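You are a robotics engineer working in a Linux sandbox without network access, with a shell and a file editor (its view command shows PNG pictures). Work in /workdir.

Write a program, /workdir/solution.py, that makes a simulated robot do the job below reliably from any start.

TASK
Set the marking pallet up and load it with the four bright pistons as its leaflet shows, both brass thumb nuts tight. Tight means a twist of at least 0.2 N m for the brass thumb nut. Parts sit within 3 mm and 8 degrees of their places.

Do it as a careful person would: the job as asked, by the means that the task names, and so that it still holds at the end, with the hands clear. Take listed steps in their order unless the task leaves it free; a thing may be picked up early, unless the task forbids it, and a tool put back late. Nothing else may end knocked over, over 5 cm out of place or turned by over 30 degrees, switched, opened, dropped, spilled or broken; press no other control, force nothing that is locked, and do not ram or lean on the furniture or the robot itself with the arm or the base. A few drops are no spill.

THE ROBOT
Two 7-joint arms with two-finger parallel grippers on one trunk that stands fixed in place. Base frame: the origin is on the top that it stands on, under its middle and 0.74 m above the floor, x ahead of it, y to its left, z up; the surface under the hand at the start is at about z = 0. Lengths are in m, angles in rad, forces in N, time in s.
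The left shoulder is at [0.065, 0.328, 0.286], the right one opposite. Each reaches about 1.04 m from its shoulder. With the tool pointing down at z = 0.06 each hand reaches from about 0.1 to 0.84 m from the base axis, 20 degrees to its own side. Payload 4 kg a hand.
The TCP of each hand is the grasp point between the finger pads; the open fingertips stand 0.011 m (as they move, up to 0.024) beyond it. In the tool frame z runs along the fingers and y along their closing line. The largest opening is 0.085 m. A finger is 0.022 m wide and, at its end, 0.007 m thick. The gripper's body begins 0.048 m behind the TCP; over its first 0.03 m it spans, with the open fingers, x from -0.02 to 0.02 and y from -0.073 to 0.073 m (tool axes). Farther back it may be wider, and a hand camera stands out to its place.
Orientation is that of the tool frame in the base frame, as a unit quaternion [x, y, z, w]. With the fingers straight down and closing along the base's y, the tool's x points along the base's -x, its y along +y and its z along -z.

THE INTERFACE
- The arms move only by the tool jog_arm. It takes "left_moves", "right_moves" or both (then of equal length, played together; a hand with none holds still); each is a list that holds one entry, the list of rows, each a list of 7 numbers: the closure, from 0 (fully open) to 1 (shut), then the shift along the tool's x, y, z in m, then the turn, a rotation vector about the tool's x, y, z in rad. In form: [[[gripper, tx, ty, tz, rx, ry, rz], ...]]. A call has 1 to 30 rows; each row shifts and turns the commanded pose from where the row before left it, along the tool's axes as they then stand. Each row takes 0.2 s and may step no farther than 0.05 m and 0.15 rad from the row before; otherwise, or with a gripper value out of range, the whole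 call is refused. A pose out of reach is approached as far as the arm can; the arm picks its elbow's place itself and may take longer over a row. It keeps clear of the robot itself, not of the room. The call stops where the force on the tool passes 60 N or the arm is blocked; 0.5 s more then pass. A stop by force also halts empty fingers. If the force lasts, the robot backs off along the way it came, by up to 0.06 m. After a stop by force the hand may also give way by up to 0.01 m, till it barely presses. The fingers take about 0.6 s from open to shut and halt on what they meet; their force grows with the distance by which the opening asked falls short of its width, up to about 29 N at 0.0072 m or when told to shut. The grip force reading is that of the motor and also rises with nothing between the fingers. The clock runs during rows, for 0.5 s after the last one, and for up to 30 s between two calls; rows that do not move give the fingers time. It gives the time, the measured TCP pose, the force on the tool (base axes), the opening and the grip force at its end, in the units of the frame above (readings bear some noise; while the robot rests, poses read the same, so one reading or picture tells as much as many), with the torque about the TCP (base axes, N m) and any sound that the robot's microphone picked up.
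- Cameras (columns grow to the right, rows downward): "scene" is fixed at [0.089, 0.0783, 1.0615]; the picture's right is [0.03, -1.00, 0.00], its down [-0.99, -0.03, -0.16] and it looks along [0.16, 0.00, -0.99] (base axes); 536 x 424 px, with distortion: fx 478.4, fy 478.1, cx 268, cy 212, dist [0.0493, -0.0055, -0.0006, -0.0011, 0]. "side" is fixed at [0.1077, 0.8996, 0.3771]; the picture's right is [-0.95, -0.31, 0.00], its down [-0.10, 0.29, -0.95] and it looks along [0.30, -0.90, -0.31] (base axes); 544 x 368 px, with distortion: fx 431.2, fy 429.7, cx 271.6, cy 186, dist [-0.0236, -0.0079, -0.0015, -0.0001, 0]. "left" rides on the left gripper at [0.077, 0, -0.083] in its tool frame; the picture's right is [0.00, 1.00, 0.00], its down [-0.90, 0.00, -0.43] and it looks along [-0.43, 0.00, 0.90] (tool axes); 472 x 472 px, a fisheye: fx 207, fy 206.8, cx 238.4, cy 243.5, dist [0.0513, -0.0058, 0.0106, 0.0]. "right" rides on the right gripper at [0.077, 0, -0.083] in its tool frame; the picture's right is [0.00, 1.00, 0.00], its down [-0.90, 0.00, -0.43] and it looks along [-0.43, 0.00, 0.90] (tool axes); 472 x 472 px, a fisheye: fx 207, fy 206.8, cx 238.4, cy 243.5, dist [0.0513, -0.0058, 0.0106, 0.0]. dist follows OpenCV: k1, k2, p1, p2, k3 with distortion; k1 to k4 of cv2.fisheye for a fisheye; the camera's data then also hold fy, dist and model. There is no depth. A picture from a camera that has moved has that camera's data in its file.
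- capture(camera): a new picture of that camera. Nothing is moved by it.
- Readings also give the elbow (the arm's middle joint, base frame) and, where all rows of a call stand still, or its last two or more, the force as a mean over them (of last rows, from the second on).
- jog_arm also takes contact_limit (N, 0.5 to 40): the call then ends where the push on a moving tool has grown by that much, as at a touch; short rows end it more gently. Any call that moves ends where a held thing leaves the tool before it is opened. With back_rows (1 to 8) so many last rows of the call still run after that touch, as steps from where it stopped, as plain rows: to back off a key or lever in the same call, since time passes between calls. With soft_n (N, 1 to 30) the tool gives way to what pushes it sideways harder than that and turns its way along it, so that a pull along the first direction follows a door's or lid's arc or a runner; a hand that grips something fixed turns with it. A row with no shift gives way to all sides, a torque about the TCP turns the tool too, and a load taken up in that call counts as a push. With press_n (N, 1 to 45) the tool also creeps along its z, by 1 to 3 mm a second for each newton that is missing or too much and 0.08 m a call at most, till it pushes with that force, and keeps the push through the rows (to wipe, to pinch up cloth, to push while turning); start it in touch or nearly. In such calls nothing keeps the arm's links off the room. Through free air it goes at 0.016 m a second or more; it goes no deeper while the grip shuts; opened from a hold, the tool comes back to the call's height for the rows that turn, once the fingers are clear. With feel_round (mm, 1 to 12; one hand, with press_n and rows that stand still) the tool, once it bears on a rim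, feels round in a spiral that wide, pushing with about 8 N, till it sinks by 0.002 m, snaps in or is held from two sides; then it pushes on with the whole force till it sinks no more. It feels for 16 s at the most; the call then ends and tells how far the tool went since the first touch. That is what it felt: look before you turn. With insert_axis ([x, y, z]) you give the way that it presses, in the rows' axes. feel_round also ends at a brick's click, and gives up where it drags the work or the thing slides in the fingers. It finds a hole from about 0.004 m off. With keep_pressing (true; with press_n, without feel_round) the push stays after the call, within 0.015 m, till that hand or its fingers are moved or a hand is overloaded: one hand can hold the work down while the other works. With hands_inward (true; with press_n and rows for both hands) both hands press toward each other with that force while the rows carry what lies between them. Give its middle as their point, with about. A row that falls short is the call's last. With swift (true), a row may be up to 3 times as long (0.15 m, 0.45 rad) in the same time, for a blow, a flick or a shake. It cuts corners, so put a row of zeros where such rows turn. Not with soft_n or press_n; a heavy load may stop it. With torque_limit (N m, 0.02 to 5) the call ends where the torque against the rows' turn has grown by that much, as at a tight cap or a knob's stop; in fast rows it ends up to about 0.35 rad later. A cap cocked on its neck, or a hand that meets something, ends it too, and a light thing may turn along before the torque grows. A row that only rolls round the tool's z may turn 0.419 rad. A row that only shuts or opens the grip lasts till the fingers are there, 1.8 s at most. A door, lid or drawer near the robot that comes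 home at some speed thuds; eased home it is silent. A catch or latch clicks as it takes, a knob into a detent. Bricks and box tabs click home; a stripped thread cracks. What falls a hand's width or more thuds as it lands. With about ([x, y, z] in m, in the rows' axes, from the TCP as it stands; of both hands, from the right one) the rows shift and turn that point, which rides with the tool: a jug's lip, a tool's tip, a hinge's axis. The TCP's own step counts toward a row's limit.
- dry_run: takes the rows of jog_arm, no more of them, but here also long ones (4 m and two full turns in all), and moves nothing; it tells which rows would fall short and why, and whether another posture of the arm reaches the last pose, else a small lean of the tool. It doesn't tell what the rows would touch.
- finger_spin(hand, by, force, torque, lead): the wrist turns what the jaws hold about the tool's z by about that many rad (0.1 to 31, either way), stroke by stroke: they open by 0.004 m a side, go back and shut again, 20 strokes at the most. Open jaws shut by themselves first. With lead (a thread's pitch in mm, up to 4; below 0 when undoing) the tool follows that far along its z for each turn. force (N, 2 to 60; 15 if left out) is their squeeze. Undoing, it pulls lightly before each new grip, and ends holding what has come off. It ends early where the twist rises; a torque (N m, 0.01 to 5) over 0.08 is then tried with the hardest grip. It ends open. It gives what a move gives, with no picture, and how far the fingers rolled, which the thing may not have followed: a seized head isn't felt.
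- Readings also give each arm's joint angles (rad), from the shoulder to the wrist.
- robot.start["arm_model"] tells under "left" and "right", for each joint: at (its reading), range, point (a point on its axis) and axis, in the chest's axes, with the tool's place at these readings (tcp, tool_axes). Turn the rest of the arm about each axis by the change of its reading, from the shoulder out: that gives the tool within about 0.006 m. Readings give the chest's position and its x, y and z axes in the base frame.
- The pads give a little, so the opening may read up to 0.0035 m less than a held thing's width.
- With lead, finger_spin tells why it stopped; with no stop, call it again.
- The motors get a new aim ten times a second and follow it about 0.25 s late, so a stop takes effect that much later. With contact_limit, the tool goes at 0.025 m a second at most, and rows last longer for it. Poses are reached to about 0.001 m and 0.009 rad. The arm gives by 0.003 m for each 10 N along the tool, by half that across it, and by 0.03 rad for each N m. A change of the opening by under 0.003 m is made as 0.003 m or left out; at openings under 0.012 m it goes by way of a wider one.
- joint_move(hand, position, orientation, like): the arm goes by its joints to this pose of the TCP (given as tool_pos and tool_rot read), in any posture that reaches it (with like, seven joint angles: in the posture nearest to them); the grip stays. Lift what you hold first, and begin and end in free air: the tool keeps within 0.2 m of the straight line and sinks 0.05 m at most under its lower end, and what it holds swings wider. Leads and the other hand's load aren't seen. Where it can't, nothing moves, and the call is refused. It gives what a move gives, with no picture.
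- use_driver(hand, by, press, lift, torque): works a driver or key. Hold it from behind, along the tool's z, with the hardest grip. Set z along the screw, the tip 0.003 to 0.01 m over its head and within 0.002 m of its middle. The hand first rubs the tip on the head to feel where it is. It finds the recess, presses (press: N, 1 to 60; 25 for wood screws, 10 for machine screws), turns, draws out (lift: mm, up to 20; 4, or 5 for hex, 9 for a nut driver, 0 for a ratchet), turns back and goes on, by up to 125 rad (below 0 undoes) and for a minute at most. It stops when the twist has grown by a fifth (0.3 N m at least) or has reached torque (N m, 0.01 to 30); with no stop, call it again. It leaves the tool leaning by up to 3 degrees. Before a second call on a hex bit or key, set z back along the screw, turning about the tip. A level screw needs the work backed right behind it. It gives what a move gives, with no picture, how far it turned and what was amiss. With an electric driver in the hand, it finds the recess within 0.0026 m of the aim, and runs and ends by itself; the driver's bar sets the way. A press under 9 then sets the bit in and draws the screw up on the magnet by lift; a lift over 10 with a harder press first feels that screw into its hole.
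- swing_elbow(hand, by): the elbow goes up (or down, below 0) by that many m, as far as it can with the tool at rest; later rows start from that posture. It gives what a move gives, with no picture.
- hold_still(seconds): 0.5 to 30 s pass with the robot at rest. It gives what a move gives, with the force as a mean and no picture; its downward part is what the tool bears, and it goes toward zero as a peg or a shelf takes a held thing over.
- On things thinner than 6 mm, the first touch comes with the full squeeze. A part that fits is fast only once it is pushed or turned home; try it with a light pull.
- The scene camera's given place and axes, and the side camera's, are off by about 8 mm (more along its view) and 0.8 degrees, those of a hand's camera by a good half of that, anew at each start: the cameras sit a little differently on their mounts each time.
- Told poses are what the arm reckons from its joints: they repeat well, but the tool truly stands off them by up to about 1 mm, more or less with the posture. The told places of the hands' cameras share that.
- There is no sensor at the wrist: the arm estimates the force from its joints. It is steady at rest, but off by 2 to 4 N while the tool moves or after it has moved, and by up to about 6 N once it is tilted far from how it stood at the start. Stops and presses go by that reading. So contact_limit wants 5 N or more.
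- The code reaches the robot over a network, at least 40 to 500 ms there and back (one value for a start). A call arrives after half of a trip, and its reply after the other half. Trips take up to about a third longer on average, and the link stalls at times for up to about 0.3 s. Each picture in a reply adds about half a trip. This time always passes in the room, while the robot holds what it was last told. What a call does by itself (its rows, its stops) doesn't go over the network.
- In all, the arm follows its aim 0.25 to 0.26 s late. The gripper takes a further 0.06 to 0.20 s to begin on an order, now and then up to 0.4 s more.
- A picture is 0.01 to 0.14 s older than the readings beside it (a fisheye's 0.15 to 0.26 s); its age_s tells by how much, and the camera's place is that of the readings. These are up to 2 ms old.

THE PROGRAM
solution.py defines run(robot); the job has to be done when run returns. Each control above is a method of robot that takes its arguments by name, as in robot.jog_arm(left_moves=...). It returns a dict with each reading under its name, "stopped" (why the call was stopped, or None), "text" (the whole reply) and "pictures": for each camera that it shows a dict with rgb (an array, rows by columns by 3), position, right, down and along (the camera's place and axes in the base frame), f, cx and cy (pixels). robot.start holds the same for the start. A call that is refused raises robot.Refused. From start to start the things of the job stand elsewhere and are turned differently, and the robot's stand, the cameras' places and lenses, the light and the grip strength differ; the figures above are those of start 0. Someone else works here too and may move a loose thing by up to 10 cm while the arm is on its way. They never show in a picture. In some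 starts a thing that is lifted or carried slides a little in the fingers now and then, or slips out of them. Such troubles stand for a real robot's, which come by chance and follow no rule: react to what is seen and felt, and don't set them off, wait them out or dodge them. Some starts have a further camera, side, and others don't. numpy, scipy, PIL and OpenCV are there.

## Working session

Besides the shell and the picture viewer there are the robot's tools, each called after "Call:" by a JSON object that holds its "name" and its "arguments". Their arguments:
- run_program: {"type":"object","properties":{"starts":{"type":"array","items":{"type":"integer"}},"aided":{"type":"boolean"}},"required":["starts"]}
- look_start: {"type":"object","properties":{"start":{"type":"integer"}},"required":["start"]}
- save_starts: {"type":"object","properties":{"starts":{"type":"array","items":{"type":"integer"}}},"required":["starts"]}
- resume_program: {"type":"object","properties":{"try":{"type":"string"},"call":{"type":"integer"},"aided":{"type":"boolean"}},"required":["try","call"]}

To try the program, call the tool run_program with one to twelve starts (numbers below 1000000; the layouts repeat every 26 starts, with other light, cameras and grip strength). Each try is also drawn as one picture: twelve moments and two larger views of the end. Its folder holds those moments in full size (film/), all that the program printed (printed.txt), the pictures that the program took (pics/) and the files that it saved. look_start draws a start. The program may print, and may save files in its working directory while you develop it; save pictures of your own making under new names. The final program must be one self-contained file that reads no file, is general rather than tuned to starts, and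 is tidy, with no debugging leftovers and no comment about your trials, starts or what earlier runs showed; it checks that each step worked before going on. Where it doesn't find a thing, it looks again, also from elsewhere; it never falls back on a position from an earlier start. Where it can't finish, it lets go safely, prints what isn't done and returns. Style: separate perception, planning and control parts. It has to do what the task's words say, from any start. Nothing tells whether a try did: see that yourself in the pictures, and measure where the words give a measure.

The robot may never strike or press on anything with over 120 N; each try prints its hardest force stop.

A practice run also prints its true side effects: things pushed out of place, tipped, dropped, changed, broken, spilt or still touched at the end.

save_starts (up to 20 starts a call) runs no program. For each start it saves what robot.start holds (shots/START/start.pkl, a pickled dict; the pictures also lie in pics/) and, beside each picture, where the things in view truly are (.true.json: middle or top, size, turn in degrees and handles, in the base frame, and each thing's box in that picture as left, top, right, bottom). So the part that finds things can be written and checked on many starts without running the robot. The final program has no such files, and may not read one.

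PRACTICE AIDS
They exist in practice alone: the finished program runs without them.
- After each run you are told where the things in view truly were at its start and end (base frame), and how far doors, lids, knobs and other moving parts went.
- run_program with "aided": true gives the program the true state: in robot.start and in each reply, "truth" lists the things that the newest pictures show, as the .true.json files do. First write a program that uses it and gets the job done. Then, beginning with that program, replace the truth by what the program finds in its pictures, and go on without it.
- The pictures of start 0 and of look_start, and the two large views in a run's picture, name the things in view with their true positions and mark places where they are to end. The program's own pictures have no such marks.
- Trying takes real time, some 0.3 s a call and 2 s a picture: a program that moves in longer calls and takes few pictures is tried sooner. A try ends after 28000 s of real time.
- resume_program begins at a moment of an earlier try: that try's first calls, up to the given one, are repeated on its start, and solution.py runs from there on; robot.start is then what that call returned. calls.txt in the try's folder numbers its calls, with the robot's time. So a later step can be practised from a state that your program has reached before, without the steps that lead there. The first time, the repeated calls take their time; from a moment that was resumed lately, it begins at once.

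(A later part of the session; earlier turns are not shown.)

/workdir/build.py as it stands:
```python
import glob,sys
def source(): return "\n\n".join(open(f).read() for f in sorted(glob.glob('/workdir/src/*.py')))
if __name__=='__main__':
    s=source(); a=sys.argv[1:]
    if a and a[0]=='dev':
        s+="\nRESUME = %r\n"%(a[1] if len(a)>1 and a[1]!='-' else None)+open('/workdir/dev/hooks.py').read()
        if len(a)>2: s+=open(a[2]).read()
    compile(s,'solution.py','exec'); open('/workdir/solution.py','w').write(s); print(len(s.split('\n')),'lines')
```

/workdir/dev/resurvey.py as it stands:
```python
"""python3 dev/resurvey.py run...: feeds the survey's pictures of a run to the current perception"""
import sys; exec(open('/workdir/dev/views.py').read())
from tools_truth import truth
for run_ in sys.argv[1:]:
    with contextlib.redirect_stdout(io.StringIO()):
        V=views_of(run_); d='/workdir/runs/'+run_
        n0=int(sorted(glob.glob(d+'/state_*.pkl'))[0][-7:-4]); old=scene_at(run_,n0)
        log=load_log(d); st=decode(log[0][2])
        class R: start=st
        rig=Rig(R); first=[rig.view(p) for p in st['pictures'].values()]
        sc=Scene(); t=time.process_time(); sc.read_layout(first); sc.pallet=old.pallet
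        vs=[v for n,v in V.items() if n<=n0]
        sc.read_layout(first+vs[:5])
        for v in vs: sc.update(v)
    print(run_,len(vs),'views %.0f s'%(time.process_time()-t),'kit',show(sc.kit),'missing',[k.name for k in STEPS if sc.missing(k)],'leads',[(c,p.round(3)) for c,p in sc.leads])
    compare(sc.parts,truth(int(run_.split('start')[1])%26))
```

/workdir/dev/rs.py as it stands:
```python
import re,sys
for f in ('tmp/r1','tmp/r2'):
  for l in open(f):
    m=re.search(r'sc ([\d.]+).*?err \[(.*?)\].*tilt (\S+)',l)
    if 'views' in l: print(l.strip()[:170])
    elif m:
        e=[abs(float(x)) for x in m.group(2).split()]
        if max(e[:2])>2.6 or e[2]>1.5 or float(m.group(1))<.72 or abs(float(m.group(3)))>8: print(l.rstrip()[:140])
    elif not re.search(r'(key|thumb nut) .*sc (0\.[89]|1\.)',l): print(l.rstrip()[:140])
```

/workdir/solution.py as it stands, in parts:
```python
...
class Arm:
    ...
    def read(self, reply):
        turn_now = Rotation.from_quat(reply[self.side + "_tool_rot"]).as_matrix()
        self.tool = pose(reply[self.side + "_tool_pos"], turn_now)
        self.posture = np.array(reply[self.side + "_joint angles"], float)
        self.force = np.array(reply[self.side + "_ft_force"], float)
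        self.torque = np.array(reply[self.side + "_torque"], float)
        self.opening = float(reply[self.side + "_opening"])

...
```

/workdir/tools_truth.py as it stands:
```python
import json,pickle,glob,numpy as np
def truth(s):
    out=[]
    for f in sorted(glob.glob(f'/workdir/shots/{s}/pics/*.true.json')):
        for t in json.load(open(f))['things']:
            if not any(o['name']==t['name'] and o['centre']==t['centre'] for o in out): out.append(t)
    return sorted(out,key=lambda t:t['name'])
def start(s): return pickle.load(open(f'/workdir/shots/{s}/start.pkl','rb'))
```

```bash
cd /workdir && sed -n '/PICK index pin (523.3/,/PICK index pin (490.2 143.3/p' runs/034_start82/printed.txt | grep -v "pallet sup\|STATE" | cut -c1-185
```

```text
== PICK index pin (523.3 468.3 7.8) yaw 88.2 tilt 70.0 sc 0.93 gr 0.69 S left cost 9.0 pitch 90 grip 0 STAGE70 46.1s
  #238 l joint  [502.1 493.2  95.2] e F[ 0.9  0.1 -0.5] op 22.7 t 685 
  #239 l jog_a  [502.5 493.1  96. ] e[ 0.1 -0.1  0.1] F[ 1.5 -0.1 -0.8] op 22.7 t 686 
  #240 capture
     focus index pin (523.4 468.5 7.8) yaw 87.6 tilt 70.0 sc 0.98 gr 0.92 S d [ 0.2 -0.   0.1] r [-0.  -0.6 -0.2]
  #241 l jog_a  [502.5 493.1  96. ] e[-0.2 -0.2 -0. ] F[ 1.6 -0.1 -0.7] op 22.7 t 689 
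  #242 l jog_a {'contact_limit': 9} [525.3 474.1  31.7] e[ 0.2 -0.4 -0.7] F[ 1.7 -0.7  0.5] op 22.7 t 693 
  #243 capture
     focus index pin (523.1 469.1 7.8) yaw 88.1 tilt 70.0 sc 0.81 gr 0.62 S d [ 0.5  0.1 -0.3] r [0.  0.4 0.2]
  #244 l jog_a  [525.4 474.1  32. ] e[ 0.3 -0.4 -0.4] F[ 1.9 -0.6  0.5] op 13.5 t 695 
  #245 l jog_a  [525.5 474.  152.2] e[ 0.4 -0.5 -0.2] F[2.6 0.  0. ] op 13.5 t 698 
== PUT (560.0 552.5 7.8) yaw -165.0 tilt 70.0 cost 6.9
  #246 l joint  [511.2 492.5 128.4] e F[ 1.7  1.3 -0.9] op 13.5 t 703 
  #247 l joint  [560.1 554.3 151.9] e F[ 1.4 -0.2 -0.6] op 13.5 t 708 
  #248 l jog_a  [560.  554.3 152.2] e[ 0. -0. -0.] F[ 1.4 -0.3 -0.4] op 13.5 t 709 
  #249 capture
     held sup 0.80 n 47 shift [0.1 0.1 1.8] rot [-0.4 -0.1  1.3]
  #250 l jog_a  [559.4 553.4 151.9] e[-0.6 -0.2 -0.3] F[ 1.7 -0.4  0. ] op 13.5 t 711 
  #251 l jog_a {'contact_limit': 12} [559.6 552.5  41.6] e[-0.4 -1.1  0.7] F[0.7 0.9 0.6] op 13.5 t 717 
  #252 capture
     held sup 0.75 n 47 shift [-0.3  0.2 -0.2] rot [-0.9 -0.   2.7]
  #253 l jog_a {'contact_limit': 8} [560.5 553.2  31.6] e[ 0.5 -0.4  3.8] F[0.  1.  5.5] op 13.5 t 719 
  #254 l jog_a  [560.5 553.2  31.1] e[ 0.5 -0.4  3.3] F[1.  0.5 0.4] op 22.7 t 721 
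  #255 l jog_a  [560.2 552.7  78.6] e[ 0.2 -0.9  0.8] F[0.4 1.3 0. ] op 22.7 t 723 
  #256 capture
     seated index pin (561.2 551.9 5.6) yaw -170.2 tilt 69.9 sc 0.26 gr 0.87 L vs release d [-0.7  0.1  0.2] r [-0.6 -2.  -0.8] vs goal 
     focus index pin (556.5 555.9 6.9) yaw 179.9 tilt 89.5 sc 0.79 gr 0.83 L d [ 4.9 -1.3  3.8] r [ 20.1   2.5 -13.9]
  #257 l jog_a  [559.6 552.8 153.2] e[-0.4 -0.8  1. ] F[ 1.5  0.7 -0.3] op 22.7 t 726 
== PICK index pin (556.5 555.9 6.9) yaw 179.9 tilt 89.5 sc 0.79 gr 0.83 L left cost 6.9 pitch 50 grip 0 goal 1.1s
  #258 l joint  [556.2 622.1  80.5] e F[ 1.4 -0.9  0.7] op 22.7 t 740 
  #259 l jog_a  [556.3 622.1  80.7] e[-0.  -0.  -0.2] F[ 1.3 -0.9  0.7] op 22.7 t 741 
  #260 capture
     focus index pin (557.7 570.9 6.4) yaw 1.2 tilt 76.0 sc 0.69 gr 0.92 L d [-1.2 -0.6 15. ] r [   0.5 -177.3  -22.5]
the index pin is not where it was seen
== PICK index pin (557.7 570.9 6.4) yaw 1.2 tilt 76.0 sc 0.69 gr 0.92 L left cost 5.6 pitch 60 grip 0 goal 1.3s
  #261 l joint  [558.4 533.1  95.8] e F[ 1.4 -0.3  0. ] op 22.7 t 757 
  #262 l jog_a  [558.4 533.1  95.7] e[-0.2  0.2 -0. ] F[ 1.4 -0.3  0. ] op 22.7 t 758 
  #263 capture
     focus index pin (556.8 555.6 7.9) yaw -179.0 tilt 93.9 sc 0.85 gr 0.89 L d [-1.2 -2.3 15.2] r [ -0.7 179.1  15.9]
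the index pin is not where it was seen
== PICK index pin (556.8 555.6 7.9) yaw -179.0 tilt 93.9 sc 0.85 gr 0.89 L left cost 7.3 pitch 60 grip 0 goal 0.9s
  #264 l joint  [555.6 613.6  85.7] e F[2.9 0.1 2.3] op 22.7 t 764 
  #265 l jog_a  [555.4 613.9  85.7] e[-0.2  0.2  0.1] F[ 2.9 -0.1  1.9] op 22.7 t 765 
  #266 capture
     focus index pin (557.1 555.9 7.2) yaw -178.3 tilt 90.2 sc 0.85 gr 0.91 L d [-0.3 -0.7  0.3] r [-3.7  0.6 -0. ]
  #267 l jog_a  [555.5 608.7  88.5] e[ 0.1 -0.1  0.1] F[ 2.4 -1.1  0.1] op 22.7 t 768 
  #268 l jog_a {'contact_limit': 9} [556.5 573.5  27.5] e[-0.  -0.1 -0.4] F[0.9 1.  2.1] op 22.7 t 772 
  #269 capture
     focus index pin (557.0 556.1 7.6) yaw -179.9 tilt 89.5 sc 0.77 gr 0.61 L d [0.1 0.4 0.2] r [-0.6 -1.6  0. ]
  #270 l jog_a  [556.5 573.7  27.7] e[-0.   0.1 -0.2] F[0.9 1.1 2.1] op 14.0 t 774 
  #271 l jog_a  [556.1 573.6 146.9] e[-0.4 -0.  -0.2] F[ 2.9 -0.2 -0.4] op 14.0 t 776 
== PUT None
== PUT (560.0 560.0 16.0) yaw 14.7 tilt 0.0 cost 43.0
  #272 l joint  [554.  570.1 143.5] e F[2.1 0.9 0.3] op 0.0 t 782 heard: thud | stopped: the held thing left the tool; the commanded pose is now the measured one
the index pin slipped out of the fingers
  #273 l joint  [479.9 550.  136.8] e F[ 1.4  0.7 -0.9] op 0.0 t 785 
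  #274 l jog_a  [480.1 550.  137.1] e[ 0.5 -0.2  0.1] F[ 1.4  0.8 -0.8] op 85.3 t 787 
  #275 capture
     + index pin (558.2 568.5 6.9) yaw 85.8 tilt 89.4 sc 0.82 gr 1.00 L
== PICK index pin (558.2 568.5 6.9) yaw 85.8 tilt 89.4 sc 0.82 gr 1.00 L left cost 8.0 pitch 90 grip 0 STAGE89 39.9s
  #276 l joint  [566.6 567.8  95.7] e F[1.  1.3 0.7] op 85.3 t 819 
  #277 l jog_a  [567.  567.5  96.6] e[ 0.1 -0.2  0.1] F[ 0.9 -1.8  0.4] op 23.2 t 821 
  #278 capture
     focus index pin (558.2 568.5 6.8) yaw 85.1 tilt 89.7 sc 0.92 gr 0.90 L d [ 0.  -0.1  0. ] r [ 0.3 -0.6  0. ]
  #279 l jog_a  [567.1 567.4  96.5] e[-0.3 -0.1  0.1] F[ 0.4 -1.   1.6] op 23.2 t 823 
  #280 l jog_a {'contact_limit': 9} [567.5 567.6  25.8] e[-0.3  0.1 -0.6] F[2.2 0.4 0.4] op 23.2 t 827 
  #281 capture
     focus index pin (558.0 568.6 7.5) yaw 85.7 tilt 89.5 sc 0.90 gr 0.61 L d [ 0.1  0.6 -0.2] r [-0.1  0.5 -0. ]
  #282 l jog_a  [567.6 567.6  26. ] e[-0.2  0.1 -0.4] F[2.1 0.4 0.5] op 14.0 t 830 
  #283 l jog_a  [567.6 567.5 144.9] e[-0.2 -0.  -0.9] F[ 1.8  0.2 -0.3] op 14.0 t 832 
== PUT (490.0 132.0 12.8) yaw -179.1 tilt 89.4 cost 7.4
  #284 l joint  [585.  450.  215.5] e F[ 2.1  0.3 -0.5] op 14.0 t 835 
  #285 l joint  [490.2 141.6 145.3] e F[ 3.  -0.2  0. ] op 14.0 t 842 
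  #286 l jog_a  [490.4 141.7 145.5] e[0.4 0.2 0.3] F[ 2.9 -0.2 -0.1] op 14.0 t 843 
  #287 capture
     held sup 0.76 n 47 shift [-0.   0.3  1.3] rot [ 0.  -0.4 -0.9]
  #288 l jog_a  [489.7 140.9 145.2] e[-0.1 -0.5 -0. ] F[ 1.   2.5 -0.3] op 14.0 t 845 
  #289 l jog_a {'contact_limit': 12} [490.  140.9  39.4] e[ 0.2 -0.5 -0.2] F[ 1.8 -1.9  0.1] op 14.0 t 850 
  #290 capture
     held sup 0.80 n 47 shift [-0.2 -0.1 -0.2] rot [-0.  -0.2  0.4]
  #291 l jog_a {'contact_limit': 8} [490.  141.3  26.5] e[ 0.2 -0.1  0.2] F[ 1.1  0.  -0.2] op 14.0 t 853 
  #292 l jog_a  [489.8 141.5  26.3] e[ 0.   0.1 -0. ] F[ 0.9 -0.1 -0.1] op 22.4 t 854 
  #293 l jog_a  [489.9 141.1  77. ] e[ 0.1 -0.3  0.7] F[1.1 1.4 0.6] op 22.4 t 856 
  #294 capture
     seated index pin (490.2 132.6 7.0) yaw 179.4 tilt 89.8 sc 0.85 gr 0.83 L vs release d [-0.1 -0.1  1. ] r [ 0.  -1.2 -0. ] vs goal 
     focus index pin (490.2 132.8 7.5) yaw 179.5 tilt 92.1 sc 0.85 gr 0.81 L d [-0.   0.5  0.2] r [ 2.3  0.1 -0. ]
  #295 l jog_a  [490.1 141.2 146.4] e[ 0.3 -0.2  1.2] F[0.9 1.3 0. ] op 22.4 t 859 
== INSPECT
  #296 l joint  [436.1 171.5 154.1] e F[ 2.   0.2 -0.9] op 22.4 t 873 
  #297 l jog_a  [436.1 171.4 154.1] e[-0.  -0.1 -0.2] F[ 0.6  0.1 -0.3] op 85.3 t 875 
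  #298 capture
  #299 l joint  [436.  366.4 154.2] e F[-0.6 -0.6  0.5] op 85.3 t 892 
  #300 l jog_a  [436.  366.5 154.2] e[-0.1 -0.2 -0.1] F[-0.6 -0.5  0.4] op 85.3 t 893 
  #301 capture
== PICK index pin (490.2 132.8 7.5) yaw 179.5 tilt 92.1 sc 0.85 gr 0.81 L left cost 6.9 pitch 40 grip 0 goal 1.0s
  #302 l joint  [459.6 243.   97.7] e F[ 3.2 -0.4 -0.5] op 85.3 t 909 
  #303 l joint  [491.7 211.   69.7] e F[1.5 0.8 1.6] op 85.3 t 914 
  #304 l jog_a  [491.7 211.   69.6] e[-0.3 -0.1  0.1] F[1.5 0.9 1.6] op 22.7 t 916 
  #305 capture
     focus index pin (490.9 132.0 6.8) yaw -179.7 tilt 91.8 sc 0.95 gr 0.93 L d [-0.7 -0.7 -0.7] r [-0.3  0.7 -0. ]
  #306 l jog_a  [491.8 210.2  69.7] e[0.1 0.1 0.5] F[0.4 0.6 0. ] op 22.7 t 919 
  #307 l jog_a {'contact_limit': 9} [491.6 154.5  25.7] e[ 0.5 -0.6 -0.2] F[0.4 0.2 0.2] op 22.7 t 923 
  #308 capture
     - index pin (490.9 132.0 6.8) yaw -179.7 tilt 91.8 sc 0.95 gr 0.93 L
     focus index pin (490.9 132.0 6.8) yaw -179.7 tilt 91.8 sc 0.95 gr 0.93 L d [0. 0. 0.] r [0. 0. 0.]
  #309 l jog_a  [491.6 154.7  25.8] e[ 0.5 -0.4 -0.1] F[0.3 0.3 0.2] op 0.0 t 925 
  #310 l jog_a  [491.6 154.7  25.8] e[ 0.5 -0.4 -0.1] F[0.3 0.3 0.3] op 22.7 t 927 
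  #311 l jog_a  [491.2 210.3  69. ] e[-0.5  0.2 -0.2] F[ 0.9 -0.9 -1.1] op 22.7 t 928 
the fingers did not shut on the index pin
== INSPECT
  #312 l joint  [436.1 171.  154.4] e F[ 1.  -0.2 -0.2] op 22.7 t 932 
  #313 l jog_a  [436.2 171.2 154.1] e[-0.  -0.2 -0.2] F[ 1.   0.  -0.3] op 85.3 t 934 
  #314 capture
  #315 l joint  [436.3 366.4 154.4] e F[ 0.3 -0.9 -0.6] op 85.3 t 952 
  #316 l jog_a  [436.3 366.4 154.4] e[ 0.1 -0.3  0.1] F[ 0.3 -0.8 -0.6] op 85.3 t 953 
  #317 capture
== PICK index pin (490.9 132.0 6.8) yaw -179.7 tilt 91.8 sc 0.95 gr 0.93 L left cost 7.3 pitch 50 grip 0 goal 0.6s
  #318 l joint  [491.7 201.7  78.5] e F[ 1.7  0.6 -0.6] op 85.3 t 963 
  #319 l jog_a  [491.6 201.8  78.4] e[ 0.   0.  -0.5] F[ 1.8  0.5 -0.6] op 23.2 t 964 
  #320 capture
     + index pin (490.2 204.8 6.8) yaw -175.9 tilt 90.0 sc 0.92 gr 0.61 S
     - index pin (490.9 132.0 6.8) yaw -179.7 tilt 91.8 sc 0.95 gr 0.93 L
     focus index pin (490.9 132.0 6.8) yaw -179.7 tilt 91.8 sc 0.95 gr 0.93 L d [0. 0. 0.] r [0. 0. 0.]
the index pin is not where it was seen
== INSPECT
  #321 l joint  [436.2 171.7 154.7] e F[ 0.8  0.5 -0.4] op 23.2 t 977 
  #322 l jog_a  [436.  171.5 154.3] e[-0.3  0.   0. ] F[ 1.8 -0.3  0.7] op 85.3 t 978 
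  #323 capture
  #324 l joint  [436.4 366.2 154.2] e F[ 0.8 -1.1  0.9] op 85.3 t 996 
  #325 l jog_a  [436.2 366.1 154.1] e[-0.1 -0.6 -0.2] F[ 0.8 -1.2  0.9] op 85.3 t 997 
  #326 capture
== PICK index pin (490.2 204.8 6.8) yaw -175.9 tilt 90.0 sc 0.92 gr 0.61 S left cost 6.8 pitch 40 grip 0 goal 1.0s
  #327 l joint  [437.  316.8 115.8] e F[ 2.  -0.3 -0.6] op 85.3 t 1008 
  #328 l joint  [485.  279.3  70.5] e F[0.4 0.4 0.2] op 85.3 t 1017 
  #329 l jog_a  [485.1 279.3  70.6] e[0.2 0.1 0.2] F[0.4 0.4 0.2] op 22.7 t 1019 
  #330 capture
     focus index pin (490.4 205.2 6.8) yaw -174.9 tilt 90.0 sc 0.97 gr 0.92 S d [-0.3  0.   0.3] r [-0.  1.  0.]
  #331 l jog_a  [484.1 279.9  70.4] e[0.3 0.4 0. ] F[ 1.6 -0.6  0.7] op 22.7 t 1022 
  #332 l jog_a {'contact_limit': 9} [488.6 226.   25.4] e[ 0. -0.  0.] F[ 0.9 -1.   0.6] op 22.7 t 1026 
  #333 capture
     focus index pin (490.4 205.6 6.8) yaw -174.2 tilt 90.0 sc 0.94 gr 0.63 S d [-0.   0.   0.4] r [-0.   0.7  0. ]
  #334 l jog_a  [488.7 226.1  25.4] e[0.1 0.1 0. ] F[ 0.9 -0.9  0.5] op 14.0 t 1028 
  #335 l jog_a  [488.7 226.7 145.7] e[0.1 0.7 0.3] F[-0.2  1.9  1. ] op 14.0 t 1031 
== PUT None
== PUT (490.0 140.0 16.0) yaw -0.2 tilt 0.0 cost 41.5
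  #336 REFUSED joint_move it found no way there; nothing moved
  #337 l joint  [489.5 192.2 148.4] e F[ 1.3 -0.4  0.4] op 14.0 t 1037 
  #338 l joint  [489.9 158.8 156. ] e F[ 1.4 -0.8  1.4] op 14.0 t 1043 
  #339 l jog_a  [490.  158.8 156. ] e[ 0.   0.2 -0.5] F[ 1.2 -0.7  1.2] op 14.0 t 1044 
  #340 capture
     held sup 0.78 n 62 shift [-0.6  0.1  3. ] rot [-0.   1.6  0. ]
  #341 l jog_a  [490.4 161.2 156.5] e[ 0.5 -0.1  0. ] F[ 1.1 -0.8  0.1] op 14.0 t 1046 
  #342 l jog_a {'contact_limit': 12} [489.8 161.3  46.3] e[-0.1 -0.   1.5] F[ 0.1 -0.6  1.5] op 14.0 t 1052 
  #343 capture
     held sup 0.79 n 70 shift [-0.5  0.4  0.5] rot [-0.  1.  0.]
  #344 l jog_a {'contact_limit': 8} [490.1 161.8  36.8] e[0.2 0.5 5.4] F[-0.3  0.5  2.9] op 14.0 t 1055 stopped in row 5: TOUCH
  #345 l jog_a  [490.1 161.7  36.7] e[ 0.2  0.4 -0.1] F[-0.3  0.1  1.8] op 22.7 t 1056 
  #346 l jog_a  [490.  161.8  86.4] e[ 0.1  0.5 -0.4] F[ 0.4 -0.5  0.3] op 22.7 t 1058 
  #347 capture
     seated index pin (490.3 141.6 14.7) yaw -0.8 tilt 1.0 sc 0.86 gr 0.75 S vs release d [-0.3  1.7 -0.4] r [ 0.  -0.4 -0.5] vs goal 
     focus index pin (490.2 143.3 14.7) yaw -3.2 tilt 1.0 sc 0.92 gr 0.72 S d [-0.1  1.6 -0. ] r [-0.  -0.  -2.4]
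  #348 l jog_a  [489.7 162.2 155.8] e[-0.2  0.9 -0.7] F[ 2.3 -0.1  1.6] op 22.7 t 1060 
== INSPECT
  #349 l joint  [436.5 171.5 154. ] e F[ 0.7  0.2 -0.5] op 22.7 t 1072 
  #350 l jog_a  [436.5 171.5 154. ] e[ 0.  -0.2 -0.3] F[ 0.6  0.1 -0.3] op 85.3 t 1073 
  #351 capture
  #352 l joint  [436.4 366.6 153.9] e F[1.2 0.6 1.7] op 85.3 t 1091 
  #353 l jog_a  [436.5 366.6 154. ] e[ 0.  -0.3 -0.3] F[1.2 0.6 1.9] op 85.3 t 1092 
  #354 capture
== PICK index pin (490.2 143.3 14.7) yaw -3.2 tilt 1.0 sc 0.92 gr 0.72 S left cost 1.2 pitch 15 grip 0 goal 1.8s
```

```bash
cd /workdir && export OMP_NUM_THREADS=1 OPENBLAS_NUM_THREADS=1
python3 dev/resurvey.py 034_start100 034_start82 034_start75 031_start68 031_start72 030_start62 030_start64 029_start52 029_start53 023_start5 > tmp/r1 2>&1 &
python3 dev/resurvey.py 034_start76 034_start99 031_start69 031_start74 030_start63 030_start66 029_start55 029_start60 030_start67 023_start25 > tmp/r2 2>&1; wait; python3 dev/rs.py
```

```text
034_start100 7 views 9 s kit (363.9 298.2 20.0) yaw 90.1 tilt 0.0 missing [] leads []
034_start82 8 views 12 s kit (363.4 498.6 20.0) yaw 90.0 tilt 0.0 missing [] leads []
034_start75 8 views 12 s kit (363.8 297.8 20.0) yaw 89.9 tilt 0.0 missing [] leads []
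031_start68 11 views 11 s kit (365.1 407.7 20.0) yaw 89.4 tilt 0.0 missing [] leads []
031_start72 11 views 20 s kit (317.3 319.7 20.0) yaw 90.9 tilt 0.0 missing [] leads []
030_start62 7 views 11 s kit (362.2 598.6 20.0) yaw 90.2 tilt 0.0 missing ['blue spigot'] leads [('yellow', array([0.612, 0.606, 0.02 ]))]
   blue spigot    (120.6 637.4 14.8) yaw 47.7 tilt 34.7 sc 0.65 gr 2.18 L FALSE
   blue spigot    (126.4 666.6 11.5) yaw 82.5 tilt 16.2 sc 0.65 gr 2.10 L err [24.1  3.7  4.5] yaw 142.5 tilt 16.2
030_start64 8 views 12 s kit (312.8 548.3 20.0) yaw 90.0 tilt 0.0 missing [] leads []
   red spigot     (136.9 274.0 10.0) yaw -1.9 tilt 0.0 sc 0.94 gr 0.86 S err [-0.6  0.8  2.5] yaw 0.1 tilt -12.0
029_start52 14 views 22 s kit (346.8 302.9 20.0) yaw 89.2 tilt 0.0 missing [] leads []
   red spigot     (487.4 127.1 10.0) yaw -173.4 tilt 0.0 sc 0.96 gr 1.19 S err [0.8 0.2 2.4] yaw 0.6 tilt -12.0
029_start53 10 views 17 s kit (377.4 484.7 20.0) yaw 89.4 tilt 0.0 missing [] leads []
023_start5 15 views 30 s kit (313.2 448.4 20.0) yaw 90.0 tilt 0.0 missing [] leads []
034_start76 8 views 10 s kit (312.6 849.3 20.0) yaw 90.1 tilt 0.0 missing [] leads []
034_start99 8 views 11 s kit (299.0 758.5 20.0) yaw 89.6 tilt 0.0 missing [] leads []
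031_start69 12 views 16 s kit (362.8 298.6 20.0) yaw 90.0 tilt 0.0 missing [] leads []
031_start74 8 views 12 s kit (364.3 297.5 20.0) yaw 90.1 tilt 0.0 missing [] leads []
030_start63 8 views 17 s kit (361.8 497.5 20.0) yaw 89.9 tilt 0.0 missing [] leads []
   blue spigot    (101.8 501.4 10.0) yaw -131.9 tilt 0.9 sc 0.84 gr 1.95 L err [-0.3  3.6 -0.2] yaw -15.9 tilt 0.9
030_start66 9 views 15 s kit (362.8 797.8 20.0) yaw 90.0 tilt 0.0 missing [] leads []
029_start55 7 views 11 s kit (312.1 850.3 20.0) yaw 87.5 tilt 0.0 missing [] leads []
029_start60 9 views 12 s kit (362.9 596.7 20.0) yaw 89.9 tilt 0.0 missing [] leads []
030_start67 11 views 23 s kit (362.3 598.1 20.0) yaw 90.1 tilt 0.0 missing [] leads []
023_start25 9 views 13 s kit (314.1 648.6 20.0) yaw 90.1 tilt 0.0 missing [] leads []
   thumb nut      (435.7 664.8 20.0) yaw -0.4 tilt 0.0 sc 0.72 gr 0.87 S
```

```bash
cd /workdir && python3 build.py dev - dev/drop.py && python3 -c "import ast;ast.parse(open('solution.py').read())"
```

```text
3117 lines
```

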